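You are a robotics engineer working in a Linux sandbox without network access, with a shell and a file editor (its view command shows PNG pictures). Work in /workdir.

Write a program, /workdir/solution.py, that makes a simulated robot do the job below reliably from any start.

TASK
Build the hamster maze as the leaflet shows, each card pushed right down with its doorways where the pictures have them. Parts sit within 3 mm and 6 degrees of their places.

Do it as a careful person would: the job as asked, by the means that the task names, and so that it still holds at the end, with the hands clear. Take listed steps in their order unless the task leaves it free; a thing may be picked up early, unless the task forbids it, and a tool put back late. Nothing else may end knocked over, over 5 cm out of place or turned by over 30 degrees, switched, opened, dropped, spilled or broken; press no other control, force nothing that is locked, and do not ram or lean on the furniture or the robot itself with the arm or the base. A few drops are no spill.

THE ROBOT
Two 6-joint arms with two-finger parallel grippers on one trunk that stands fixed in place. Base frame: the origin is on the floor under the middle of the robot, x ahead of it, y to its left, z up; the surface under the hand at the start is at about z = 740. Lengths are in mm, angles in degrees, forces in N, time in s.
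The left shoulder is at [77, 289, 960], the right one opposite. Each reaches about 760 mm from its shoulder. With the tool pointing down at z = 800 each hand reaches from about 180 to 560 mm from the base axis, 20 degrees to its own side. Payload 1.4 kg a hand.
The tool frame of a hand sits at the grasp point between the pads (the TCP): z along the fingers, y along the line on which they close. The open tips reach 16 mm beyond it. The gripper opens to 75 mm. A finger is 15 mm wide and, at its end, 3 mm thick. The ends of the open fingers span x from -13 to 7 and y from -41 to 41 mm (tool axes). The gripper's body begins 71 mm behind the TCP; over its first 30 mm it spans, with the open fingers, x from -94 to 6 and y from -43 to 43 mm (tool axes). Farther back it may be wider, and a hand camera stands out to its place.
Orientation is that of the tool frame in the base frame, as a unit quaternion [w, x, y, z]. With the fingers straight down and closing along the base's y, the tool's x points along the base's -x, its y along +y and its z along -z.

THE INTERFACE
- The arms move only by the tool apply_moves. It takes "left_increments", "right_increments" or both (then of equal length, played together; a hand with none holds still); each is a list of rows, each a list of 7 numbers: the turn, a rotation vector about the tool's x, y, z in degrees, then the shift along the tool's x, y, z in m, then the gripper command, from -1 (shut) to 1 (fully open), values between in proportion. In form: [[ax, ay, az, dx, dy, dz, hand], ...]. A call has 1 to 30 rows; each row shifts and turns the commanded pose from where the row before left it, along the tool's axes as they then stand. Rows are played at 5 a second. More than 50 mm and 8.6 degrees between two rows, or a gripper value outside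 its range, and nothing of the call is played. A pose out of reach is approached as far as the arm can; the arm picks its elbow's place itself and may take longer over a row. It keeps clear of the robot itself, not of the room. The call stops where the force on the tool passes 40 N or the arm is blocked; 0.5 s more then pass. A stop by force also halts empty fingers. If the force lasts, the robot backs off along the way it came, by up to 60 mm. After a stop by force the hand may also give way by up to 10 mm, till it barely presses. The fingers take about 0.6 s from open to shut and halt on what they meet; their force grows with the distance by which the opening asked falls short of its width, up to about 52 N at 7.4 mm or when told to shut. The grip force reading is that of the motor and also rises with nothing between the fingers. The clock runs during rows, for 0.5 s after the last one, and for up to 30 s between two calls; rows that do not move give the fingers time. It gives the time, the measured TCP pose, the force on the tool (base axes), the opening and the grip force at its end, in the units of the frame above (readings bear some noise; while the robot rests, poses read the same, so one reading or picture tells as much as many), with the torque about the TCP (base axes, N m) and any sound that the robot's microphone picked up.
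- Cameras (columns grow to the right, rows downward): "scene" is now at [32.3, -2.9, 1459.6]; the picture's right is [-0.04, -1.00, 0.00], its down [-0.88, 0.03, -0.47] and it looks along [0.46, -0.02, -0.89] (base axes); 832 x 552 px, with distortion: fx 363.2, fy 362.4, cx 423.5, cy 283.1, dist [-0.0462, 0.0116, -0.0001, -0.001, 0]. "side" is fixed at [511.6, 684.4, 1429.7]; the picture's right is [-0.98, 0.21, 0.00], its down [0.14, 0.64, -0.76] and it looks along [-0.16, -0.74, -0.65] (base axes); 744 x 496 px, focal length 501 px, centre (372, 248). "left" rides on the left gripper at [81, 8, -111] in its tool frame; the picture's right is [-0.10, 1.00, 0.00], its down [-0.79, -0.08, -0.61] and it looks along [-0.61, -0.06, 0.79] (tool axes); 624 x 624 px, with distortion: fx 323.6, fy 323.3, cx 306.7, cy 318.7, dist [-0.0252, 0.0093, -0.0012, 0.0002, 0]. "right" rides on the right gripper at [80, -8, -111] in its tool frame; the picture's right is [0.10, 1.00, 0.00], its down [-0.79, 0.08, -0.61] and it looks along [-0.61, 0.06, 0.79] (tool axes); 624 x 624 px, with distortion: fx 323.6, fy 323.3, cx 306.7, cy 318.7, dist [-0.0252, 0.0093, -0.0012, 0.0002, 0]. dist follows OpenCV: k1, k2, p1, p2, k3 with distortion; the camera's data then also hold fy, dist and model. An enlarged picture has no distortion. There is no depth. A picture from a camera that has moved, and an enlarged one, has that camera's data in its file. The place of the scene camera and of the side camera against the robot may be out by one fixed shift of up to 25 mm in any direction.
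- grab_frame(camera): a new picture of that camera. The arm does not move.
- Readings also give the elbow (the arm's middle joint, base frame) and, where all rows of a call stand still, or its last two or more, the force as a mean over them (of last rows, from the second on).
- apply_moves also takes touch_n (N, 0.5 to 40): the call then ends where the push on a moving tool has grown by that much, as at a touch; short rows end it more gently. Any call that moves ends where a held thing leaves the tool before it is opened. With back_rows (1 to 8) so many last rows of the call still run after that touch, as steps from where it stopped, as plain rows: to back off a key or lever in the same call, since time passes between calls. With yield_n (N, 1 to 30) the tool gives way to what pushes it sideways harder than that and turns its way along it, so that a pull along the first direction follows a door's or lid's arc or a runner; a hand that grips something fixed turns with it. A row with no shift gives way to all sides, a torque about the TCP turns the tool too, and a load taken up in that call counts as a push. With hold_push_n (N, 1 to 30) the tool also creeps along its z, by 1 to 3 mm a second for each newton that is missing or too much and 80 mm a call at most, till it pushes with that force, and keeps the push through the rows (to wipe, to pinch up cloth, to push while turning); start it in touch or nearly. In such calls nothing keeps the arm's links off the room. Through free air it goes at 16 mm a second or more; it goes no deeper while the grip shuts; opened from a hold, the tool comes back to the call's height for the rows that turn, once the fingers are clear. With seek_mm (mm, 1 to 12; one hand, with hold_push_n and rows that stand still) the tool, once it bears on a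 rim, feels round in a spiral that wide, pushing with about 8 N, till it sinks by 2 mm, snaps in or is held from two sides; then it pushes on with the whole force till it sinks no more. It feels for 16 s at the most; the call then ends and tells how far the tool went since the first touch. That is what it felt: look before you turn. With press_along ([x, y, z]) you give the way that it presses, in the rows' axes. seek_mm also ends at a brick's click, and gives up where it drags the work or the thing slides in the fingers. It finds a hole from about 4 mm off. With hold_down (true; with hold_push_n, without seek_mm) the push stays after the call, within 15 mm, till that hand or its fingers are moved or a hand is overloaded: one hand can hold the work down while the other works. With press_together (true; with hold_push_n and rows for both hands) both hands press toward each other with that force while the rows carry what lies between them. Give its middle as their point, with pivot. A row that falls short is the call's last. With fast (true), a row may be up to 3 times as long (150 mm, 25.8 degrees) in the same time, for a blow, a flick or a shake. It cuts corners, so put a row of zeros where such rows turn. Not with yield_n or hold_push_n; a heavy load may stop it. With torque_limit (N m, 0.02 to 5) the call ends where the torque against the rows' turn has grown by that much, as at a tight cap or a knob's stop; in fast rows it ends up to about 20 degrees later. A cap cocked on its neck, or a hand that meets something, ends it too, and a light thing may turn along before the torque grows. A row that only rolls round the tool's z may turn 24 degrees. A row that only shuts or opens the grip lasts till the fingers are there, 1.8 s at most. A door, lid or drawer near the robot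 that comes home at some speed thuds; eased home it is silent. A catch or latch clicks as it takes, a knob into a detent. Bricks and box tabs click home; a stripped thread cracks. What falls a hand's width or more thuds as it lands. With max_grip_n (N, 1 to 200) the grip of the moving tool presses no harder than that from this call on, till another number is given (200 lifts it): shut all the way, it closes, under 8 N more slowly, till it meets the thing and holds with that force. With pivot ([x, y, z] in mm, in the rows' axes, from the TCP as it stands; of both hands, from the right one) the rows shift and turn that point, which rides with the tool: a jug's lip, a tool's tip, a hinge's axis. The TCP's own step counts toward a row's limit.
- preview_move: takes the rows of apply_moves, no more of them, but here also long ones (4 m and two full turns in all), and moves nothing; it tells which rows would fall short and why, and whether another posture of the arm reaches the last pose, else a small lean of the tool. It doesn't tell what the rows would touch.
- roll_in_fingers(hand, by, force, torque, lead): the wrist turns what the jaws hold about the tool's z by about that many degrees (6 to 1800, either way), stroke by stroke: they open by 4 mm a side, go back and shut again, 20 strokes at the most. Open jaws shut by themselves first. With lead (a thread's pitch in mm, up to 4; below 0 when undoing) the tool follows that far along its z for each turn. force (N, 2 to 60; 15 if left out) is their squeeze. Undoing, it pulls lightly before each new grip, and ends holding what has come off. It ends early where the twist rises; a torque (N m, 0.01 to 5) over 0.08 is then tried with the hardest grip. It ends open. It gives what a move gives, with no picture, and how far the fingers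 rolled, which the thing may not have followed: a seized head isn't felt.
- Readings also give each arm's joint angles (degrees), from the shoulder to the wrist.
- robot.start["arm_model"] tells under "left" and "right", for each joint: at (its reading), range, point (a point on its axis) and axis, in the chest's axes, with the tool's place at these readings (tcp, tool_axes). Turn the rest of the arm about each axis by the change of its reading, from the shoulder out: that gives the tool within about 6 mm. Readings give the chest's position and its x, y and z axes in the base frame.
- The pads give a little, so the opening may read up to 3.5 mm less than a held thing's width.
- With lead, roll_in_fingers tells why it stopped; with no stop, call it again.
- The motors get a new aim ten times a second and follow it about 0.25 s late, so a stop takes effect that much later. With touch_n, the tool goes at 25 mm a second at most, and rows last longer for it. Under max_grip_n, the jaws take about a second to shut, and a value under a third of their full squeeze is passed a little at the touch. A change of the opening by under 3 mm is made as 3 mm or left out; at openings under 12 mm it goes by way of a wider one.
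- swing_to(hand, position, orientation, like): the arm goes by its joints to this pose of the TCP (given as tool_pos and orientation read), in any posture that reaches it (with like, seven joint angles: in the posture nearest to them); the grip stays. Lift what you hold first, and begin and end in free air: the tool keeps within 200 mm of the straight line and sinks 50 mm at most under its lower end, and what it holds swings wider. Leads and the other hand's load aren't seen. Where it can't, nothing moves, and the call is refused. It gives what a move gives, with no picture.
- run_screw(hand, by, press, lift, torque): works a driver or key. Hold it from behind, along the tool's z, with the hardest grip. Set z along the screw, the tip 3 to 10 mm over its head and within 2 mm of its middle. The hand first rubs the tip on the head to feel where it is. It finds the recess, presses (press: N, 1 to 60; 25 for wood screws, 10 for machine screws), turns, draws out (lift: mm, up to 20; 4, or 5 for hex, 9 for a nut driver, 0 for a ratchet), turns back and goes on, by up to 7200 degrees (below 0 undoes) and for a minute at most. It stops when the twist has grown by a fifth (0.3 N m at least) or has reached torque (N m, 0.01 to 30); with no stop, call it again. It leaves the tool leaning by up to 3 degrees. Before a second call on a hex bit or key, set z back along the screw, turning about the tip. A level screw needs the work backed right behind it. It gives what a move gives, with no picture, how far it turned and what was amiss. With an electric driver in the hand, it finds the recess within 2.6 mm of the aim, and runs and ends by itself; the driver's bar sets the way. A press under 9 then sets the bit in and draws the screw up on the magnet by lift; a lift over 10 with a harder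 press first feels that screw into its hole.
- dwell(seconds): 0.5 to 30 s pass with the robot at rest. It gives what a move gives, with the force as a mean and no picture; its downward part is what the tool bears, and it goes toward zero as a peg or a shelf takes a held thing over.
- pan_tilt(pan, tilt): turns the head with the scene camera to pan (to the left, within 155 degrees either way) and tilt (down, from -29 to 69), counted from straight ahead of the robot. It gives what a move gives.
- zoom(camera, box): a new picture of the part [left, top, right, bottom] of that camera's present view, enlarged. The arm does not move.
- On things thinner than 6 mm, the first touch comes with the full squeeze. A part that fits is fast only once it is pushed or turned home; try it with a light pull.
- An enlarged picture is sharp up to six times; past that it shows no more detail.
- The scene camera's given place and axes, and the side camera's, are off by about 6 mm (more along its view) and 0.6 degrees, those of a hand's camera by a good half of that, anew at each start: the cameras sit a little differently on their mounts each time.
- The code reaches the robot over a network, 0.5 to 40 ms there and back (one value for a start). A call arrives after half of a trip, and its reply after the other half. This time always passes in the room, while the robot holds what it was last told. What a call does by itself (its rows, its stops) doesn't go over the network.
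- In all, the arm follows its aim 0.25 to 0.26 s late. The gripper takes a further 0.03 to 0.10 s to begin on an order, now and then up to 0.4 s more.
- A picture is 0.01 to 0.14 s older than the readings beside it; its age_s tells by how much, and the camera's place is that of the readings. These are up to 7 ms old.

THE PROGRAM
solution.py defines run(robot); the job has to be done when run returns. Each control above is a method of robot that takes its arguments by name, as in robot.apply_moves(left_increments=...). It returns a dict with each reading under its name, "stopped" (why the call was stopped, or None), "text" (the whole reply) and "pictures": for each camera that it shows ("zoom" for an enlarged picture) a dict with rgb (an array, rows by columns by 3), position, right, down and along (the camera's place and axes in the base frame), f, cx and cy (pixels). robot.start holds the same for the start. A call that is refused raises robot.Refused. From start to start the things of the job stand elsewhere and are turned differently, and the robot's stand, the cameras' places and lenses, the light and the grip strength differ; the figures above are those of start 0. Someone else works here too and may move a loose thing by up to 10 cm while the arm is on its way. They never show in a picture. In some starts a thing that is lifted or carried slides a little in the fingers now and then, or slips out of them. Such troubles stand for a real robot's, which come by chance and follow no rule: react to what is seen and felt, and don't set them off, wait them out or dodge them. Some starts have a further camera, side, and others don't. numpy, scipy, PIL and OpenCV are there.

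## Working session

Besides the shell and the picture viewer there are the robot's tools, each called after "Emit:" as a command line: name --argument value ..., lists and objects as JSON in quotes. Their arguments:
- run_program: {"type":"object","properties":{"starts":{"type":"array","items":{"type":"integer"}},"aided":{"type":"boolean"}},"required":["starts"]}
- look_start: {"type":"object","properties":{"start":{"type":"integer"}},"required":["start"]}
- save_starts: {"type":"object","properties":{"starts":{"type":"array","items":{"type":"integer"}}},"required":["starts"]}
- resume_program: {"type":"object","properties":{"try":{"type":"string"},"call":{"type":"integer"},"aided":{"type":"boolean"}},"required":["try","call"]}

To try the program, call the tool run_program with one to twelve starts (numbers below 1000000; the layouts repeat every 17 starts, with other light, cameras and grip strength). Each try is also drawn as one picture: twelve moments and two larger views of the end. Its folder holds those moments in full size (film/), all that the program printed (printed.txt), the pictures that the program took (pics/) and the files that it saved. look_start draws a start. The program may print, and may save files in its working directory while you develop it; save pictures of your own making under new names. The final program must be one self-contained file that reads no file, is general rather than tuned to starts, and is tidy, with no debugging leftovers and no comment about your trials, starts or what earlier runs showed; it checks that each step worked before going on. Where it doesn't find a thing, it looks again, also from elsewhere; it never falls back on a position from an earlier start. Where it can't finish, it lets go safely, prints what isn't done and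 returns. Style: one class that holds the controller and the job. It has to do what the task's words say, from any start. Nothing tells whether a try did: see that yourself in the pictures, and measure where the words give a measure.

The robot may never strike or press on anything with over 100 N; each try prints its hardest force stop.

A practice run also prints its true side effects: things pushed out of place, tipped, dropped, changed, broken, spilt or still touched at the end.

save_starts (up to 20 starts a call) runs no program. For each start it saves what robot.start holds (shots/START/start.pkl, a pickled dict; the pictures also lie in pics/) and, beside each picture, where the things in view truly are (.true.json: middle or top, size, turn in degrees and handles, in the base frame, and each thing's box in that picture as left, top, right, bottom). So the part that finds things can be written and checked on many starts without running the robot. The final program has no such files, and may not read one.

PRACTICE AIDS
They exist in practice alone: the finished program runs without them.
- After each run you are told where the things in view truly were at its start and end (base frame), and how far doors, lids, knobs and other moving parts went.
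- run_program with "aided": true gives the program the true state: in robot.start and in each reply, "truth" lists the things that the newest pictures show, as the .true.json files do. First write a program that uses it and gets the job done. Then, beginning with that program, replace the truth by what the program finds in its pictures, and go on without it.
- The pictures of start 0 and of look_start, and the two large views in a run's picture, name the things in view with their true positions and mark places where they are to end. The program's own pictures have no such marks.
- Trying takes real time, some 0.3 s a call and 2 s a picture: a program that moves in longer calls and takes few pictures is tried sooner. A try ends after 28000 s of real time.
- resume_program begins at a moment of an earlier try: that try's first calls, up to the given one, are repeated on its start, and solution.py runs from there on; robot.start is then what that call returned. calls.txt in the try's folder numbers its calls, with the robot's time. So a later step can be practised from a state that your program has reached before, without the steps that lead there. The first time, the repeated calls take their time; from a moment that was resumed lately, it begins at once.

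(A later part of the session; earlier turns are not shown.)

View /workdir/runs/043_start221/film.png

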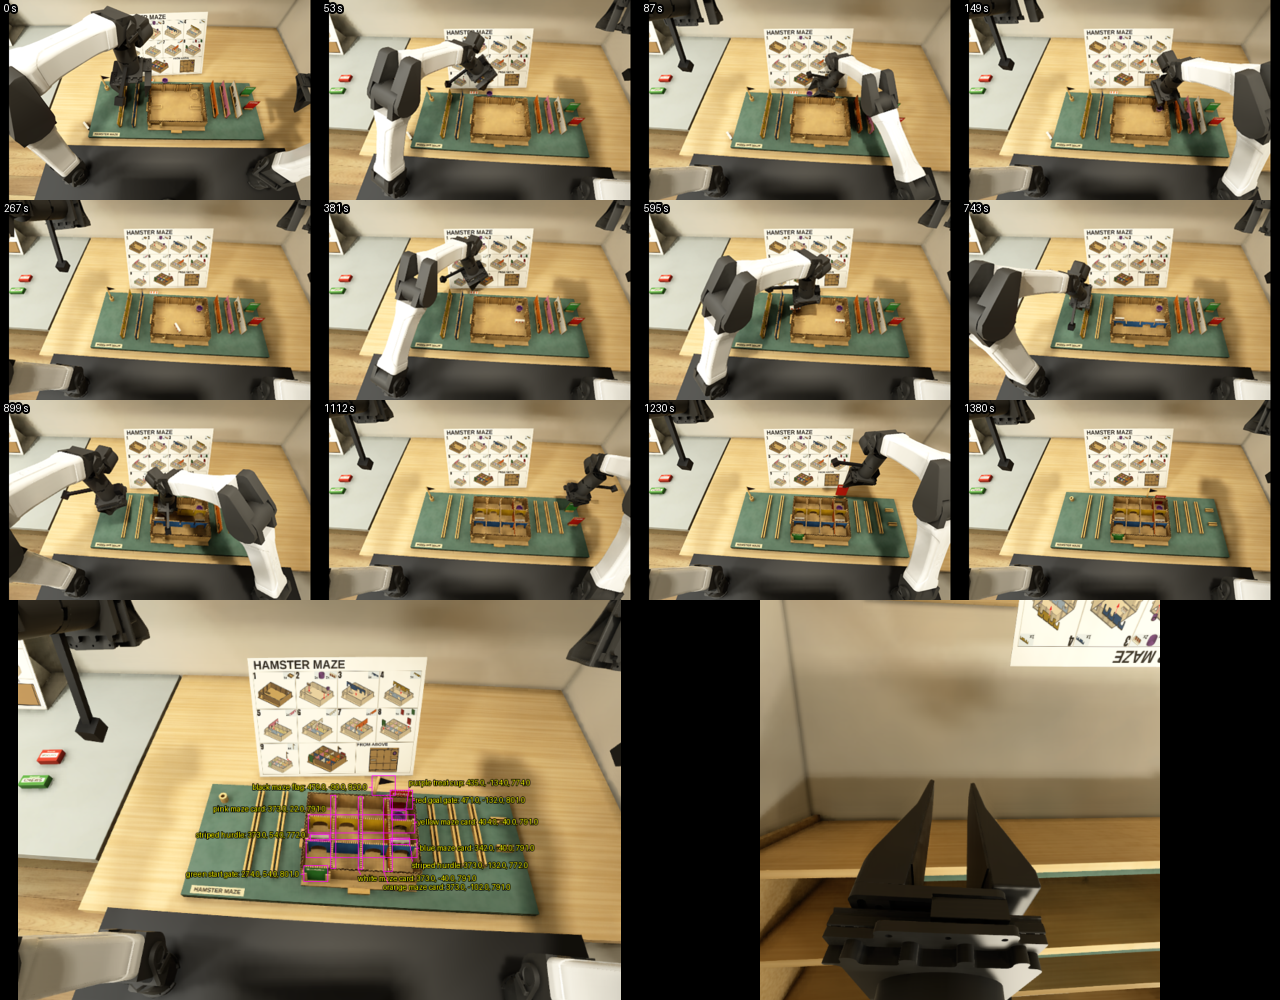

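```bash
cd /workdir; sed -n 1,480p solution.py
```

```text
"""Builds the hamster maze of the leaflet with a two-armed robot.

Lengths are in mm and angles in degrees; a pose is a 4 x 4 matrix. The kit's frame lies on the
board under the middle of the maze, x away from the robot, y to its left, z up. The joint readings
miss the true hand by some degrees, so every fine move is aimed by fitting the kit's edges in
the hand's own picture.
"""
import itertools
from types import SimpleNamespace as Bag

import cv2
import numpy as np
from scipy.spatial.transform import Rotation

# ---------------------------------------------------------------- poses


def turn(vector):
    """Rotation matrix of a rotation vector in degrees."""
    return cv2.Rodrigues(np.radians(np.asarray(vector, float)))[0]


def turn_vector(matrix):
    return np.degrees(Rotation.from_matrix(matrix[:3, :3]).as_rotvec())


def pose(position=(0, 0, 0), rotation=None):
    result = np.eye(4)
    result[:3, 3] = position
    if rotation is not None:
        result[:3, :3] = rotation
    return result


def shift(x=0.0, y=0.0, z=0.0):
    return pose((x, y, z))


def spin(axis, angle):
    """Pose turned about the x, y or z axis (0, 1, 2); an array of angles gives as many poses."""
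    c, s = np.cos(np.radians(angle)), np.sin(np.radians(angle))
    i, j = (axis + 1) % 3, (axis + 2) % 3
    result = np.zeros(np.shape(angle) + (4, 4)) + np.eye(4)
    result[..., i, i], result[..., i, j], result[..., j, i], result[..., j, j] = c, -s, s, c
    return result


def inv(frame):
    return pose(-frame[:3, 3] @ frame[:3, :3], frame[:3, :3].T)


def apply(frame, points):
    return np.asarray(points, float) @ frame[:3, :3].T + frame[:3, 3]


def nudge(step):
    """Pose of a six-vector: shift, then rotation vector."""
    return pose(step[:3], turn(step[3:]))


def gap(frame, other):
    """Six-vector that leads from one pose to the other, in the axes of the first."""
    between = inv(frame) @ other
    return np.r_[between[:3, 3], turn_vector(between)]


def blend(frame, other, share):
    return frame @ nudge(gap(frame, other) * share)


def size(vector):
    return float(np.linalg.norm(vector))


def unit(vector):
    return np.asarray(vector, float) / np.maximum(np.linalg.norm(vector, axis=-1, keepdims=True), 1e-9)


def heading(frame):
    return np.degrees(np.arctan2(frame[1, 0], frame[0, 0]))


# ---------------------------------------------------------------- the arms

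SIDES = {"left": 1, "right": -1}
DOWN = spin(1, 180)
JOINT_LOW = np.array([-148.0, -88, 2, -88, 2, -118])
JOINT_HIGH = np.array([173.0, 118, 175, 88, 178, 118])
UPPER_ARM, FOREARM, FOREARM_RISE, WRIST_DROP = 264.0, 245.0, 60.0, 74.0
WRIST = np.array([-44.0, 0, -166.3])


def links(hand, joints):
    """Poses of the six links, each with its origin on its joint, and of the tool."""
    side, joints = SIDES[hand], np.moveaxis(joints, -1, 0)
    frames = [shift(60, 300 * side, 960) @ spin(2, -side * joints[0])]
    frames.append(frames[-1] @ shift(20) @ spin(1, joints[1]))
    frames.append(frames[-1] @ shift(z=UPPER_ARM) @ spin(1, joints[2] - 90))
    frames.append(frames[-1] @ shift(FOREARM, 0, FOREARM_RISE) @ spin(1, joints[3] - 90))
    frames.append(frames[-1] @ shift(z=-WRIST_DROP) @ spin(0, side * (joints[4] - 90)))
    frames.append(frames[-1] @ spin(2, side * joints[5]))
    frames.append(frames[-1] @ pose(WRIST) @ DOWN)
    return frames


def forward(hand, joints):
    return links(hand, joints)[-1]


def inverse(hand, tool):
    """Joint angles for tool poses (any leading shape) and the reach that is left over, in mm."""
    side = SIDES[hand]
    axes = tool[..., :3, :3] @ DOWN[:3, :3]
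    wrist = tool[..., :3, 3] - axes @ WRIST - [60, 300 * side, 960]
    azimuth = np.arctan2(wrist[..., 1], wrist[..., 0])
    c, s = np.cos(azimuth)[..., None], np.sin(azimuth)[..., None]
    outward = c * axes[..., 0, :] + s * axes[..., 1, :]
    across = c * axes[..., 1, :] - s * axes[..., 0, :]
    pitch = np.arctan2(outward[..., 2], axes[..., 2, 2])
    sway = np.arcsin(np.clip(-across[..., 2], -1, 1))
    roll = np.arctan2(across[..., 0], across[..., 1])
    out = np.hypot(wrist[..., 0], wrist[..., 1]) - 20 + WRIST_DROP * np.sin(pitch)
    up = wrist[..., 2] + WRIST_DROP * np.cos(pitch)
    fore, span = np.hypot(FOREARM, FOREARM_RISE), np.hypot(out, up)
    bend = np.arccos(np.clip((span**2 - UPPER_ARM**2 - fore**2) / (2 * UPPER_ARM * fore), -1, 1))
    shoulder = np.arctan2(out, up) - np.arctan2(fore * np.sin(bend), UPPER_ARM + fore * np.cos(bend))
    elbow = bend + np.arctan2(FOREARM_RISE, FOREARM)
    angles = [-side * azimuth, shoulder, elbow, pitch + np.pi - shoulder - elbow,
              np.pi / 2 + side * sway, side * roll]
    return np.degrees(np.stack(angles, -1)), UPPER_ARM + fore - span


def spare_reach(elbow):
    """Reach that is left at an angle of the elbow, in mm."""
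    fore, bend = np.hypot(FOREARM, FOREARM_RISE), np.radians(elbow) - np.arctan2(FOREARM_RISE, FOREARM)
    return np.sign(bend) * (UPPER_ARM + fore - np.sqrt(UPPER_ARM**2 + fore**2 + 2 * UPPER_ARM * fore * np.cos(bend)))


def reading_pose(reply, hand):
    w, *vector = reply[hand + "_orientation"]
    return pose(reply[hand + "_tool_pos"], Rotation.from_quat([*vector, w]).as_matrix())


def slopes_of(function, values):
    """How a pose changes, in its own axes, with each of the values that it is made from."""
    here = function(values)
    return np.transpose([gap(here, function(values + 0.01 * axis)) / 0.01 for axis in np.eye(len(values))])


def reading_joints(reply, hand):
    """The joint angles as they are read, made finer by the reading of the tool's pose."""
    joints, trust = np.delete(reply[hand + "_joint angles"], 2), np.repeat([0.22, 0.4], 3)
    slopes = slopes_of(lambda values: forward(hand, values), joints) * trust[:, None]
    miss = gap(forward(hand, joints), reading_pose(reply, hand)) * trust
    return joints + np.linalg.solve(slopes.T @ slopes + np.eye(6), slopes.T @ miss)

# ---------------------------------------------------------------- shapes
# A shape has boxes (middles, axes, halves), which hide and block, and edge samples (points, runs,
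# radii), which are looked for in pictures. A sample with a radius lies on a cylinder's outline.


def shape(boxes=(), lines=(), spacing=4.0):
    """boxes: (corner, opposite corner[, pose]); lines: (start, end[, radius])."""
    middles, axes, halves, points, runs, radii = [], [], [], [], [], []
    for low, high, *frame in boxes:
        frame = frame[0] if frame else np.eye(4)
        middles.append(apply(frame, np.add(low, high) / 2))
        axes.append(frame[:3, :3])
        halves.append(np.abs(np.subtract(high, low)) / 2)
    for start, end, *radius in lines:
        run = np.subtract(end, start)
        count = max(1, round(size(run) / spacing))
        points.extend(start + np.outer((np.arange(count) + 0.5) / count, run))
        runs.extend([unit(run)] * count)
        radii.extend((radius or [0]) * count)
    return Bag(middles=np.reshape(middles, (-1, 3)), axes=np.reshape(axes, (-1, 3, 3)),
               halves=np.reshape(halves, (-1, 3)), points=np.reshape(points, (-1, 3)),
               runs=np.reshape(runs, (-1, 3)), radii=np.array(radii, float))


def moved(frame, body):
    return Bag(middles=apply(frame, body.middles), axes=frame[:3, :3] @ body.axes, halves=body.halves,
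               points=apply(frame, body.points), runs=body.runs @ frame[:3, :3].T, radii=body.radii)


def joined(bodies):
    bodies = [shape(), *bodies]
    return Bag(**{key: np.concatenate([vars(body)[key] for body in bodies]) for key in vars(bodies[0])})


def solid(body):
    """A shape without its edges."""
    return Bag(**{**vars(shape()), "middles": body.middles, "axes": body.axes, "halves": body.halves})


def chain(corners):
    return list(zip(corners, corners[1:]))


def rectangle(x0, x1, y0, y1, z):
    return chain([(x0, y0, z), (x1, y0, z), (x1, y1, z), (x0, y1, z), (x0, y0, z)])


def circle(x, y, radius, z, count=24):
    angles = np.linspace(0, 2 * np.pi, count + 1)
    return chain([(x + radius * np.cos(a), y + radius * np.sin(a), z) for a in angles])


def block_lines(low, high):
    (x0, y0, z0), (x1, y1, z1) = low, high
    uprights = [((x, y, z0), (x, y, z1)) for x in (x0, x1) for y in (y0, y1)]
    return rectangle(x0, x1, y0, y1, z0) + rectangle(x0, x1, y0, y1, z1) + uprights


def blocks(boxes):
    return shape(boxes, [line for box in boxes for line in block_lines(*box)])


def post(x, y, radius, z0, z1):
    """An upright cylinder: boxes within it, and its outline."""
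    a, b = radius * np.cos(np.radians(15)), radius * np.sin(np.radians(15))
    boxes = [((-a, -b, z0), (a, b, z1), shift(x, y) @ spin(2, angle)) for angle in range(0, 180, 30)]
    return shape(boxes, [((x, y, z0), (x, y, z1), side * radius) for side in (1, -1)], 3)


FLOOR, WALL_TOP, RACK_TOP, HOLDER_TOP, TABLE = 6.0, 62.0, 10.5, 20.2, -17.0
RACK_TILTS = (0, -4.5, 4.5)
SOCKET = (104.5, -31.0)
RING = (62.0, -93.0)


def maze_shape():
    boxes = [((-114, -127, 0), (114, 127, FLOOR))]
    boxes += [((16.7, -4.8, FLOOR), (18.5, 4.8, 9.55), shift(*RING) @ spin(2, angle)) for angle in range(0, 360, 30)]
    lines = rectangle(-95.6, 95.6, -126.6, 126.6, WALL_TOP) + rectangle(-91.5, 91.5, -122.4, 122.4, WALL_TOP)
    lines += rectangle(-91, 91, -122, 122, FLOOR) + block_lines(*boxes[0])
    lines += circle(*RING, 19.15, 9.55) + circle(*RING, 16.65, 9.55)
    lines += circle(*SOCKET, 8.2, 33.5, 12) + circle(*SOCKET, 5.6, 33.5, 12)
    rails = []
    for s in (1, -1):
        boxes += [((s * 91, -127, FLOOR), (s * 96, 127, WALL_TOP)), ((-96, s * 122, FLOOR), (96, s * 127, WALL_TOP))]
        lines += rectangle(-10, 10, s * 67, s * 119, 9.55) + rectangle(-6.7, 6.7, s * 70.3, s * 115.7, 9.55)
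        for t in (1, -1):
            ribs = [((s * 91, y + t * 2.35, FLOOR), (s * 85, y + t * 6.45, 55)) for y in (-62, 0, 62)]
            ribs += [((x + t * 2.35, s * 122, FLOOR), (x + t * 6.45, s * 116, 55)) for x in (-31, 31)]
            lines += [line for rib in ribs for line in block_lines(*rib)[8:]]
            for y in (-62, 0, 62):
                lines += rectangle(s * 91, s * 85, y + t * 4.1, y + t * 6.45, 60)
            for x in (-31, 31):
                lines += rectangle(x + t * 4.1, x + t * 6.45, s * 122, s * 116, 60)
            boxes += [(low, (*high[:2], 60)) for low, high in ribs]
            boxes += [((t * 6.7, s * 67, FLOOR), (t * 10, s * 119, 9.55)),
                      ((-10, s * 93 + t * 22.7, FLOOR), (10, s * 93 + t * 26, 9.55)),
                      ((s * 96, t * 25 - s * 93, FLOOR), (s * 101, t * 30 - s * 93, 54))]
            rails.append(((s * 101, t * 19.5 - s * 93, FLOOR), (s * 105, t * 30 - s * 93, 54)))
    return joined([shape(boxes, lines), blocks(rails), post(*SOCKET, 8.2, FLOOR, 33.5)])


def board_shape():
    boxes = []
    for s in (1, -1):
        boxes += [((s * 114.7, -24, 0), (s * 126.5, 24, 9.6)), ((-24, s * 127.7, 0), (24, s * 139.4, 9.6))]
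        boxes += [((-100, y + s * 2.4, 0), (130, y + s * 7.4, 10.5)) for y in (190, 252)]
        boxes += [((-50, y + s * 2.4, 0), (120, y + s * 7.4, 10.5)) for y in (-180, -232, -284)]
        boxes += [((x + s * 2.4, -365, 0), (x + s * 7.4, -325, 10.5)) for x in (0, 75)]
    lines = rectangle(-150, 150, -390, 390, 0) + rectangle(-150, 150, -390, 390, TABLE)
    lines += rectangle(-145, -127, 250, 370, 0) + circle(100, 345, 10.4, HOLDER_TOP, 12)
    return joined([shape([((-150, -390, TABLE), (150, 390, 0))], lines), blocks(boxes), post(100, 345, 10.4, 0, HOLDER_TOP)])


def card_shape(half, height, doors=(), top_slits=(), low_slits=()):
    """A card with its origin in the middle of its lower edge, x along it and z up."""
    lower = [[(x - 18, 0)] + [(x - 18 * np.cos(a), 18 + 18 * np.sin(a)) for a in np.linspace(0, np.pi, 13)]
             + [(x + 18, 0)] for x in doors]
    lower += [[(x - 2.5, 0), (x - 2.5, 28.3), (x + 2.5, 28.3), (x + 2.5, 0)] for x in low_slits]
    upper = [[(x + 4, height), (x + 2.5, height - 4), (x + 2.5, 27.5), (x - 2.5, 27.5), (x - 2.5, height - 4),
              (x - 4, height)] for x in sorted(top_slits, reverse=True)]
    corners = [(-half, 0), *sum(sorted(lower), []), (half, 0), (half, height), *sum(upper, []),
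               (-half, height), (-half, 0)]
    lines = [line for y in (-2, 2) for line in chain([(x, y, z) for x, z in corners])]
    lines += [((x, -2, z), (x, 2, z)) for x in (-half, half) for z in (0, height)]
    return shape([((-half, -2, 0), (half, 2, height))], lines)


def hurdle_shape():
    half = [(5, 0), (6, 1.45), (6, 15.5), (4.1, 18)]
    profile = half + [(-y, z) for y, z in half[::-1]] + half[:1]
    lines = [line for x in (-22, 22) for line in chain([(x, y, z) for y, z in profile])]
    lines += [((-22, y, z), (22, y, z)) for y, z in profile[1:]]
    lines += [((x, y, 1.5), (x, y, 15.5)) for y in (-6.05, 6.05) for x in np.arange(-17.5, 18, 7)]
    boxes = [((-22, -y, low), (22, y, high)) for y, low, high in ((6, 1.45, 15.5), (5, 0, 16.8), (4.1, 0, 18))]
    return shape(boxes, lines, 2.5)


def cup_shape():
    lines = [line for radius, z in ((15.6, 22), (12.5, 21.7), (12, 3), (14.1, -0.1)) for line in circle(0, 0, radius, z, 36)]
    wall = []
    for radius, low, high in ((14.95, 0.8, 8), (15.3, 8, 14.5), (15.6, 14.5, 22)):
        wall += [((12.8, -0.259 * radius, low), (0.966 * radius, 0.259 * radius, high), spin(2, a)) for a in range(0, 360, 30)]
        lines += [((0, 0, low), (0, 0, high), side * radius) for side in (1, -1)]
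    return joined([shape(wall, lines, 3), solid(post(0, 0, 14.1, 0, 2.5))])


def flag_shape():
    pennant = shape([((4, -0.5, 93), (20, 0.5, 105)), ((20, -0.5, 98), (36, 0.5, 100))],
                    chain([(4, 0, 112), (40, 0, 99), (4, 0, 86)]), 1.5)
    return joined([post(0, 0, 4, 0, 115), pennant, shape(lines=circle(0, 0, 4, 0.3, 8) + circle(0, 0, 4, 115, 8))])


def leaflet_shape():
    """The leaflet on its easel as a stair of boxes, with its origin in the middle of its foot."""
    stair = [((152 * share + 1, -210, 0), (195, 210, 265 * (share + 0.05))) for share in np.arange(0, 1, 0.05)]
    outline = chain([(0, -210, 1), (0, 210, 1), (152, 210, 265), (152, -210, 265), (0, -210, 1)])
    return shape(stair + [((-10, -212, 0), (2, 212, 8))], outline, 8)


# A finger's outline from its tip upward: z, x of its back, thickness. Its front lies at x = 7.
FINGER = np.array([(16, -5, 2.5), (8, -12, 4), (0, -19, 5.5), (-10, -29, 8.5), (-20, -39, 12), (-28, -48, 15.5),
                   (-35, -57, 19), (-45, -77, 24), (-51, -94, 27), (-68, -94, 27)])
PALM = [((-94, -45, -87), (7, 45, -62)), ((-88, -32, -205), (-10, 32, -87))]
PLATFORM = ((-100, -425, 700), (162, 425, 872))
CAMERA_MOUNT = [((-14, -10, -128), (72, 10, -118)), ((70, -22, -138), (102, 22, -104))]


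def hand_shape(width):
    boxes = [((back, s * width / 2, z0), (7, s * (width / 2 + thick), z1))
             for s in (1, -1) for (z0, _, _), (z1, back, thick) in zip(FINGER, FINGER[1:])]
    return shape(boxes + PALM)


def finger_outline(width):
    """The edges of the fingers that the hand's camera sees against the background."""
    front = [(5.9, 1.7, 15), (5.9, 3.35, 8), (6, 4.65, 0), (7.3, 5, -8), (7.55, 6.3, -16), (7.8, 10.3, -26),
             (7.8, 14.4, -36), (7.8, 18.6, -46)]
    back = [(-4, 0, 15), (-10.3, 0, 8), (-17.7, 0, 0), (-27.9, 0.65, -12), (-38.6, 1.35, -24), (-48, 1.75, -36)]
    tip = [(7, 0.3, 11.1), (7, 0.9, 11.1), (7, 1.5, 11.1)]
    return shape(lines=[line for s in (1, -1) for edge in (front, back, tip)
                        for line in chain([(x, s * (width / 2 + y), z) for x, y, z in edge])], spacing=2)


def finger_points(width):
    """Points along the edges of the fingers, in the tool's frame."""
    lines = []
    for s in (1, -1):
        rings = [[(x, s * (width / 2 + depth), z) for x, depth in ((7, 0), (7, thick), (back, thick), (back, 0), (7, 0))]
                 for z, back, thick in FINGER]
        lines += [line for rail in list(zip(*rings))[:4] for line in chain(rail)]
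        lines += chain(rings[0]) + [(ring[1], ring[2]) for ring in rings[1:-1:2]]
    return shape(lines=lines, spacing=3.8).points


def palm_points():
    """Points on the rest of the hand."""
    lines = [line for box in PALM + CAMERA_MOUNT for line in block_lines(*box)]
    lines += [((-94, y, -62), (7, y, -62)) for y in (-22, 0, 22)] + [((7, 0, -62), (7, 0, -118)), ((0, 0, -118), (102, 0, -104))]
    return np.vstack([shape(lines=lines, spacing=14).points, shape(lines=rectangle(-94, 7, -45, 45, -62), spacing=3.8).points])


def hand_corners(width):
    """The points of a hand that stand out most."""
    fingers = [(x, width / 2 + thick, z) for z, back, thick in FINGER[[0, 5, 8]] for x in (7, back)]
    rest = [(102, 18, -104), (72, 18, -104), (102, 20, -138), (40, 10, -118)]
    rest += [(x, 45, z) for x in (7, -18, -43, -68, -94) for z in (-62, -87)]
    return np.array([(x, s * y, z) for x, y, z in fingers + rest for s in (1, -1)])


def arm_shape(hand, joints):
    frames = links(hand, joints)
    return shape([((-50, -50, -40), (50, 50, 310), frames[1]), ((-40, -45, -10), (290, 45, 105), frames[2]),
                  ((-45, -45, -110), (75, 45, 40), frames[3])] + [(*box, frames[6]) for box in CAMERA_MOUNT])


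def distances(points, body):
    """Distance of each point from the nearest box of a shape."""
    over = np.abs(np.einsum("...ni,nij->...nj", points[..., None, :] - body.middles, body.axes)) - body.halves
    return np.linalg.norm(np.maximum(over, 0), axis=-1).min(-1)


def corners_of(body):
    signs = np.array(list(itertools.product((-1, 1), repeat=3)))
    return body.middles[:, None] + np.einsum("nij,nkj->nki", body.axes, signs * body.halves[:, None])


RELIEF_LOW, RELIEF_SIZE = np.array([-620, -800]), (1100, 1650)


def relief_of(body):
    """Height map of a shape over the table, a cell to the mm; keyed by how far it has been widened."""
    heights = np.full(RELIEF_SIZE, TABLE, np.float32)
    for corners in sorted(corners_of(body), key=lambda box: box[:, 2].max()):
        outline = cv2.convexHull(np.round((corners[:, :2] - RELIEF_LOW)[:, ::-1] * 16).astype(np.int32))
        cv2.fillConvexPoly(heights, outline, max(TABLE, corners[:, 2].max()), shift=4)
    return {0: heights}


def headroom(relief, points, wide):
    """How far points lie above all that stands, with that made so many mm wider (or narrower)."""
    if wide not in relief:
        disc = cv2.getStructuringElement(cv2.MORPH_ELLIPSE, (2 * abs(wide) + 1,) * 2)
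        relief[wide] = (cv2.dilate if wide > 0 else cv2.erode)(relief[0], disc)
    row, column = (np.clip(points[..., k] - RELIEF_LOW[k] + 0.5, 0, RELIEF_SIZE[k] - 1).astype(np.intp) for k in (0, 1))
    return points[..., 2] - relief[wide][row, column]


def carried(frames, points):
    """Points as each of many poses carries them."""
    return points @ np.swapaxes(frames[..., :3, :3], -1, -2) + frames[..., None, :3, 3]


def hidden(eye, points, body, grow=-0.15):
    """Which points a shape hides from the eye."""
    result = np.zeros(len(points), bool)
    if not len(points):
        return result
    rays, ahead = (points - eye).T, unit(points.mean(0) - eye)
    cone = np.arccos(np.clip(unit(rays.T) @ ahead, -1, 1)).max()
    share = (np.linalg.norm(body.halves, axis=1) + 2 * abs(grow)) / np.linalg.norm(body.middles - eye, axis=1)
    near = (share > 1) | (np.arccos(np.clip(unit(body.middles - eye) @ ahead, -1, 1)) < cone + np.arcsin(share.clip(0, 1)))
    with np.errstate(divide="ignore", invalid="ignore"):
        for middle, axes, half in zip(body.middles[near], body.axes[near], body.halves[near] + grow):
            origin, slope = ((eye - middle) @ axes)[:, None], 1 / (axes.T @ rays)
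            first, second = (-half[:, None] - origin) * slope, (half[:, None] - origin) * slope
            enter, leave = np.minimum(first, second).max(0), np.maximum(first, second).min(0)
            result |= (enter < leave) & (enter < 1) & (leave > 0)
    return result

# ---------------------------------------------------------------- pictures


def make_view(picture):
    """A picture with its lens; camera is the camera's pose, and screen what stands in its way."""
    left, _, right = np.linalg.svd(np.transpose([picture["right"], picture["down"], picture["along"]]))
    rgb = np.asarray(picture["rgb"], np.float32)
    camera = pose(picture["position"], left @ right)
    return Bag(rgb=rgb, smooth=cv2.GaussianBlur(rgb, (0, 0), 0.7), camera=camera, given=camera,
               focal=np.array([picture["f"], picture.get("fy", picture["f"])]), screen=shape(), maps={},
               centre=np.array([picture["cx"], picture["cy"]]) - 0.5, lens=np.array(picture.get("dist", [0] * 5), float))


def pixels(view, local):
    """Pixels of points given in the camera's axes."""
    depth = np.maximum(local[..., 2], 1e-3)
    x, y = np.clip(local[..., 0] / depth, -2, 2), np.clip(local[..., 1] / depth, -2, 2)
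    k1, k2, p1, p2, k3 = view.lens
    r = x * x + y * y
    gain = 1 + r * (k1 + r * (k2 + r * k3))
    bent = [x * gain + 2 * p1 * x * y + p2 * (r + 2 * x * x), y * gain + p1 * (r + 2 * y * y) + 2 * p2 * x * y]
    return np.stack(bent, -1) * view.focal + view.centre


def project(view, points):
    return pixels(view, apply(inv(view.camera), points))


def rays(view, spots):
    matrix = np.array([[view.focal[0], 0, view.centre[0]], [0, view.focal[1], view.centre[1]], [0, 0, 1]])
    flat = cv2.undistortPoints(np.reshape(spots, (-1, 1, 2)).astype(float), matrix, view.lens)[:, 0]
    return unit(np.c_[flat, np.ones(len(flat))] @ view.camera[:3, :3].T)


def on_level(view, spots, z):
    """Where the rays through pixels meet a level plane."""
    eye, along = view.camera[:3, 3], rays(view, spots)
    return eye + along * ((z - eye[2]) / np.minimum(along[:, 2], -1e-3))[:, None]


def within(view, spots, margin=4):
    return ((spots > margin) & (spots < np.array(view.rgb.shape[1::-1]) - 1 - margin)).all(-1)


def sample(image, spots):
    """Values of an image between its pixels."""
    flat = spots.reshape(-1, 2).astype(np.float32)
    padded = np.resize(flat, (len(flat) // 1024 + 1, 1024, 2))
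    values = cv2.remap(image, padded, None, cv2.INTER_LINEAR, borderMode=cv2.BORDER_REPLICATE)
    return values.reshape(-1, *image.shape[2:])[:len(flat)].reshape(spots.shape[:-1] + image.shape[2:])


def in_sight(view, body, frame, limit=1500):
    """Edge samples of a shape at a pose that the view shows: points and runs in the shape's frame."""
```

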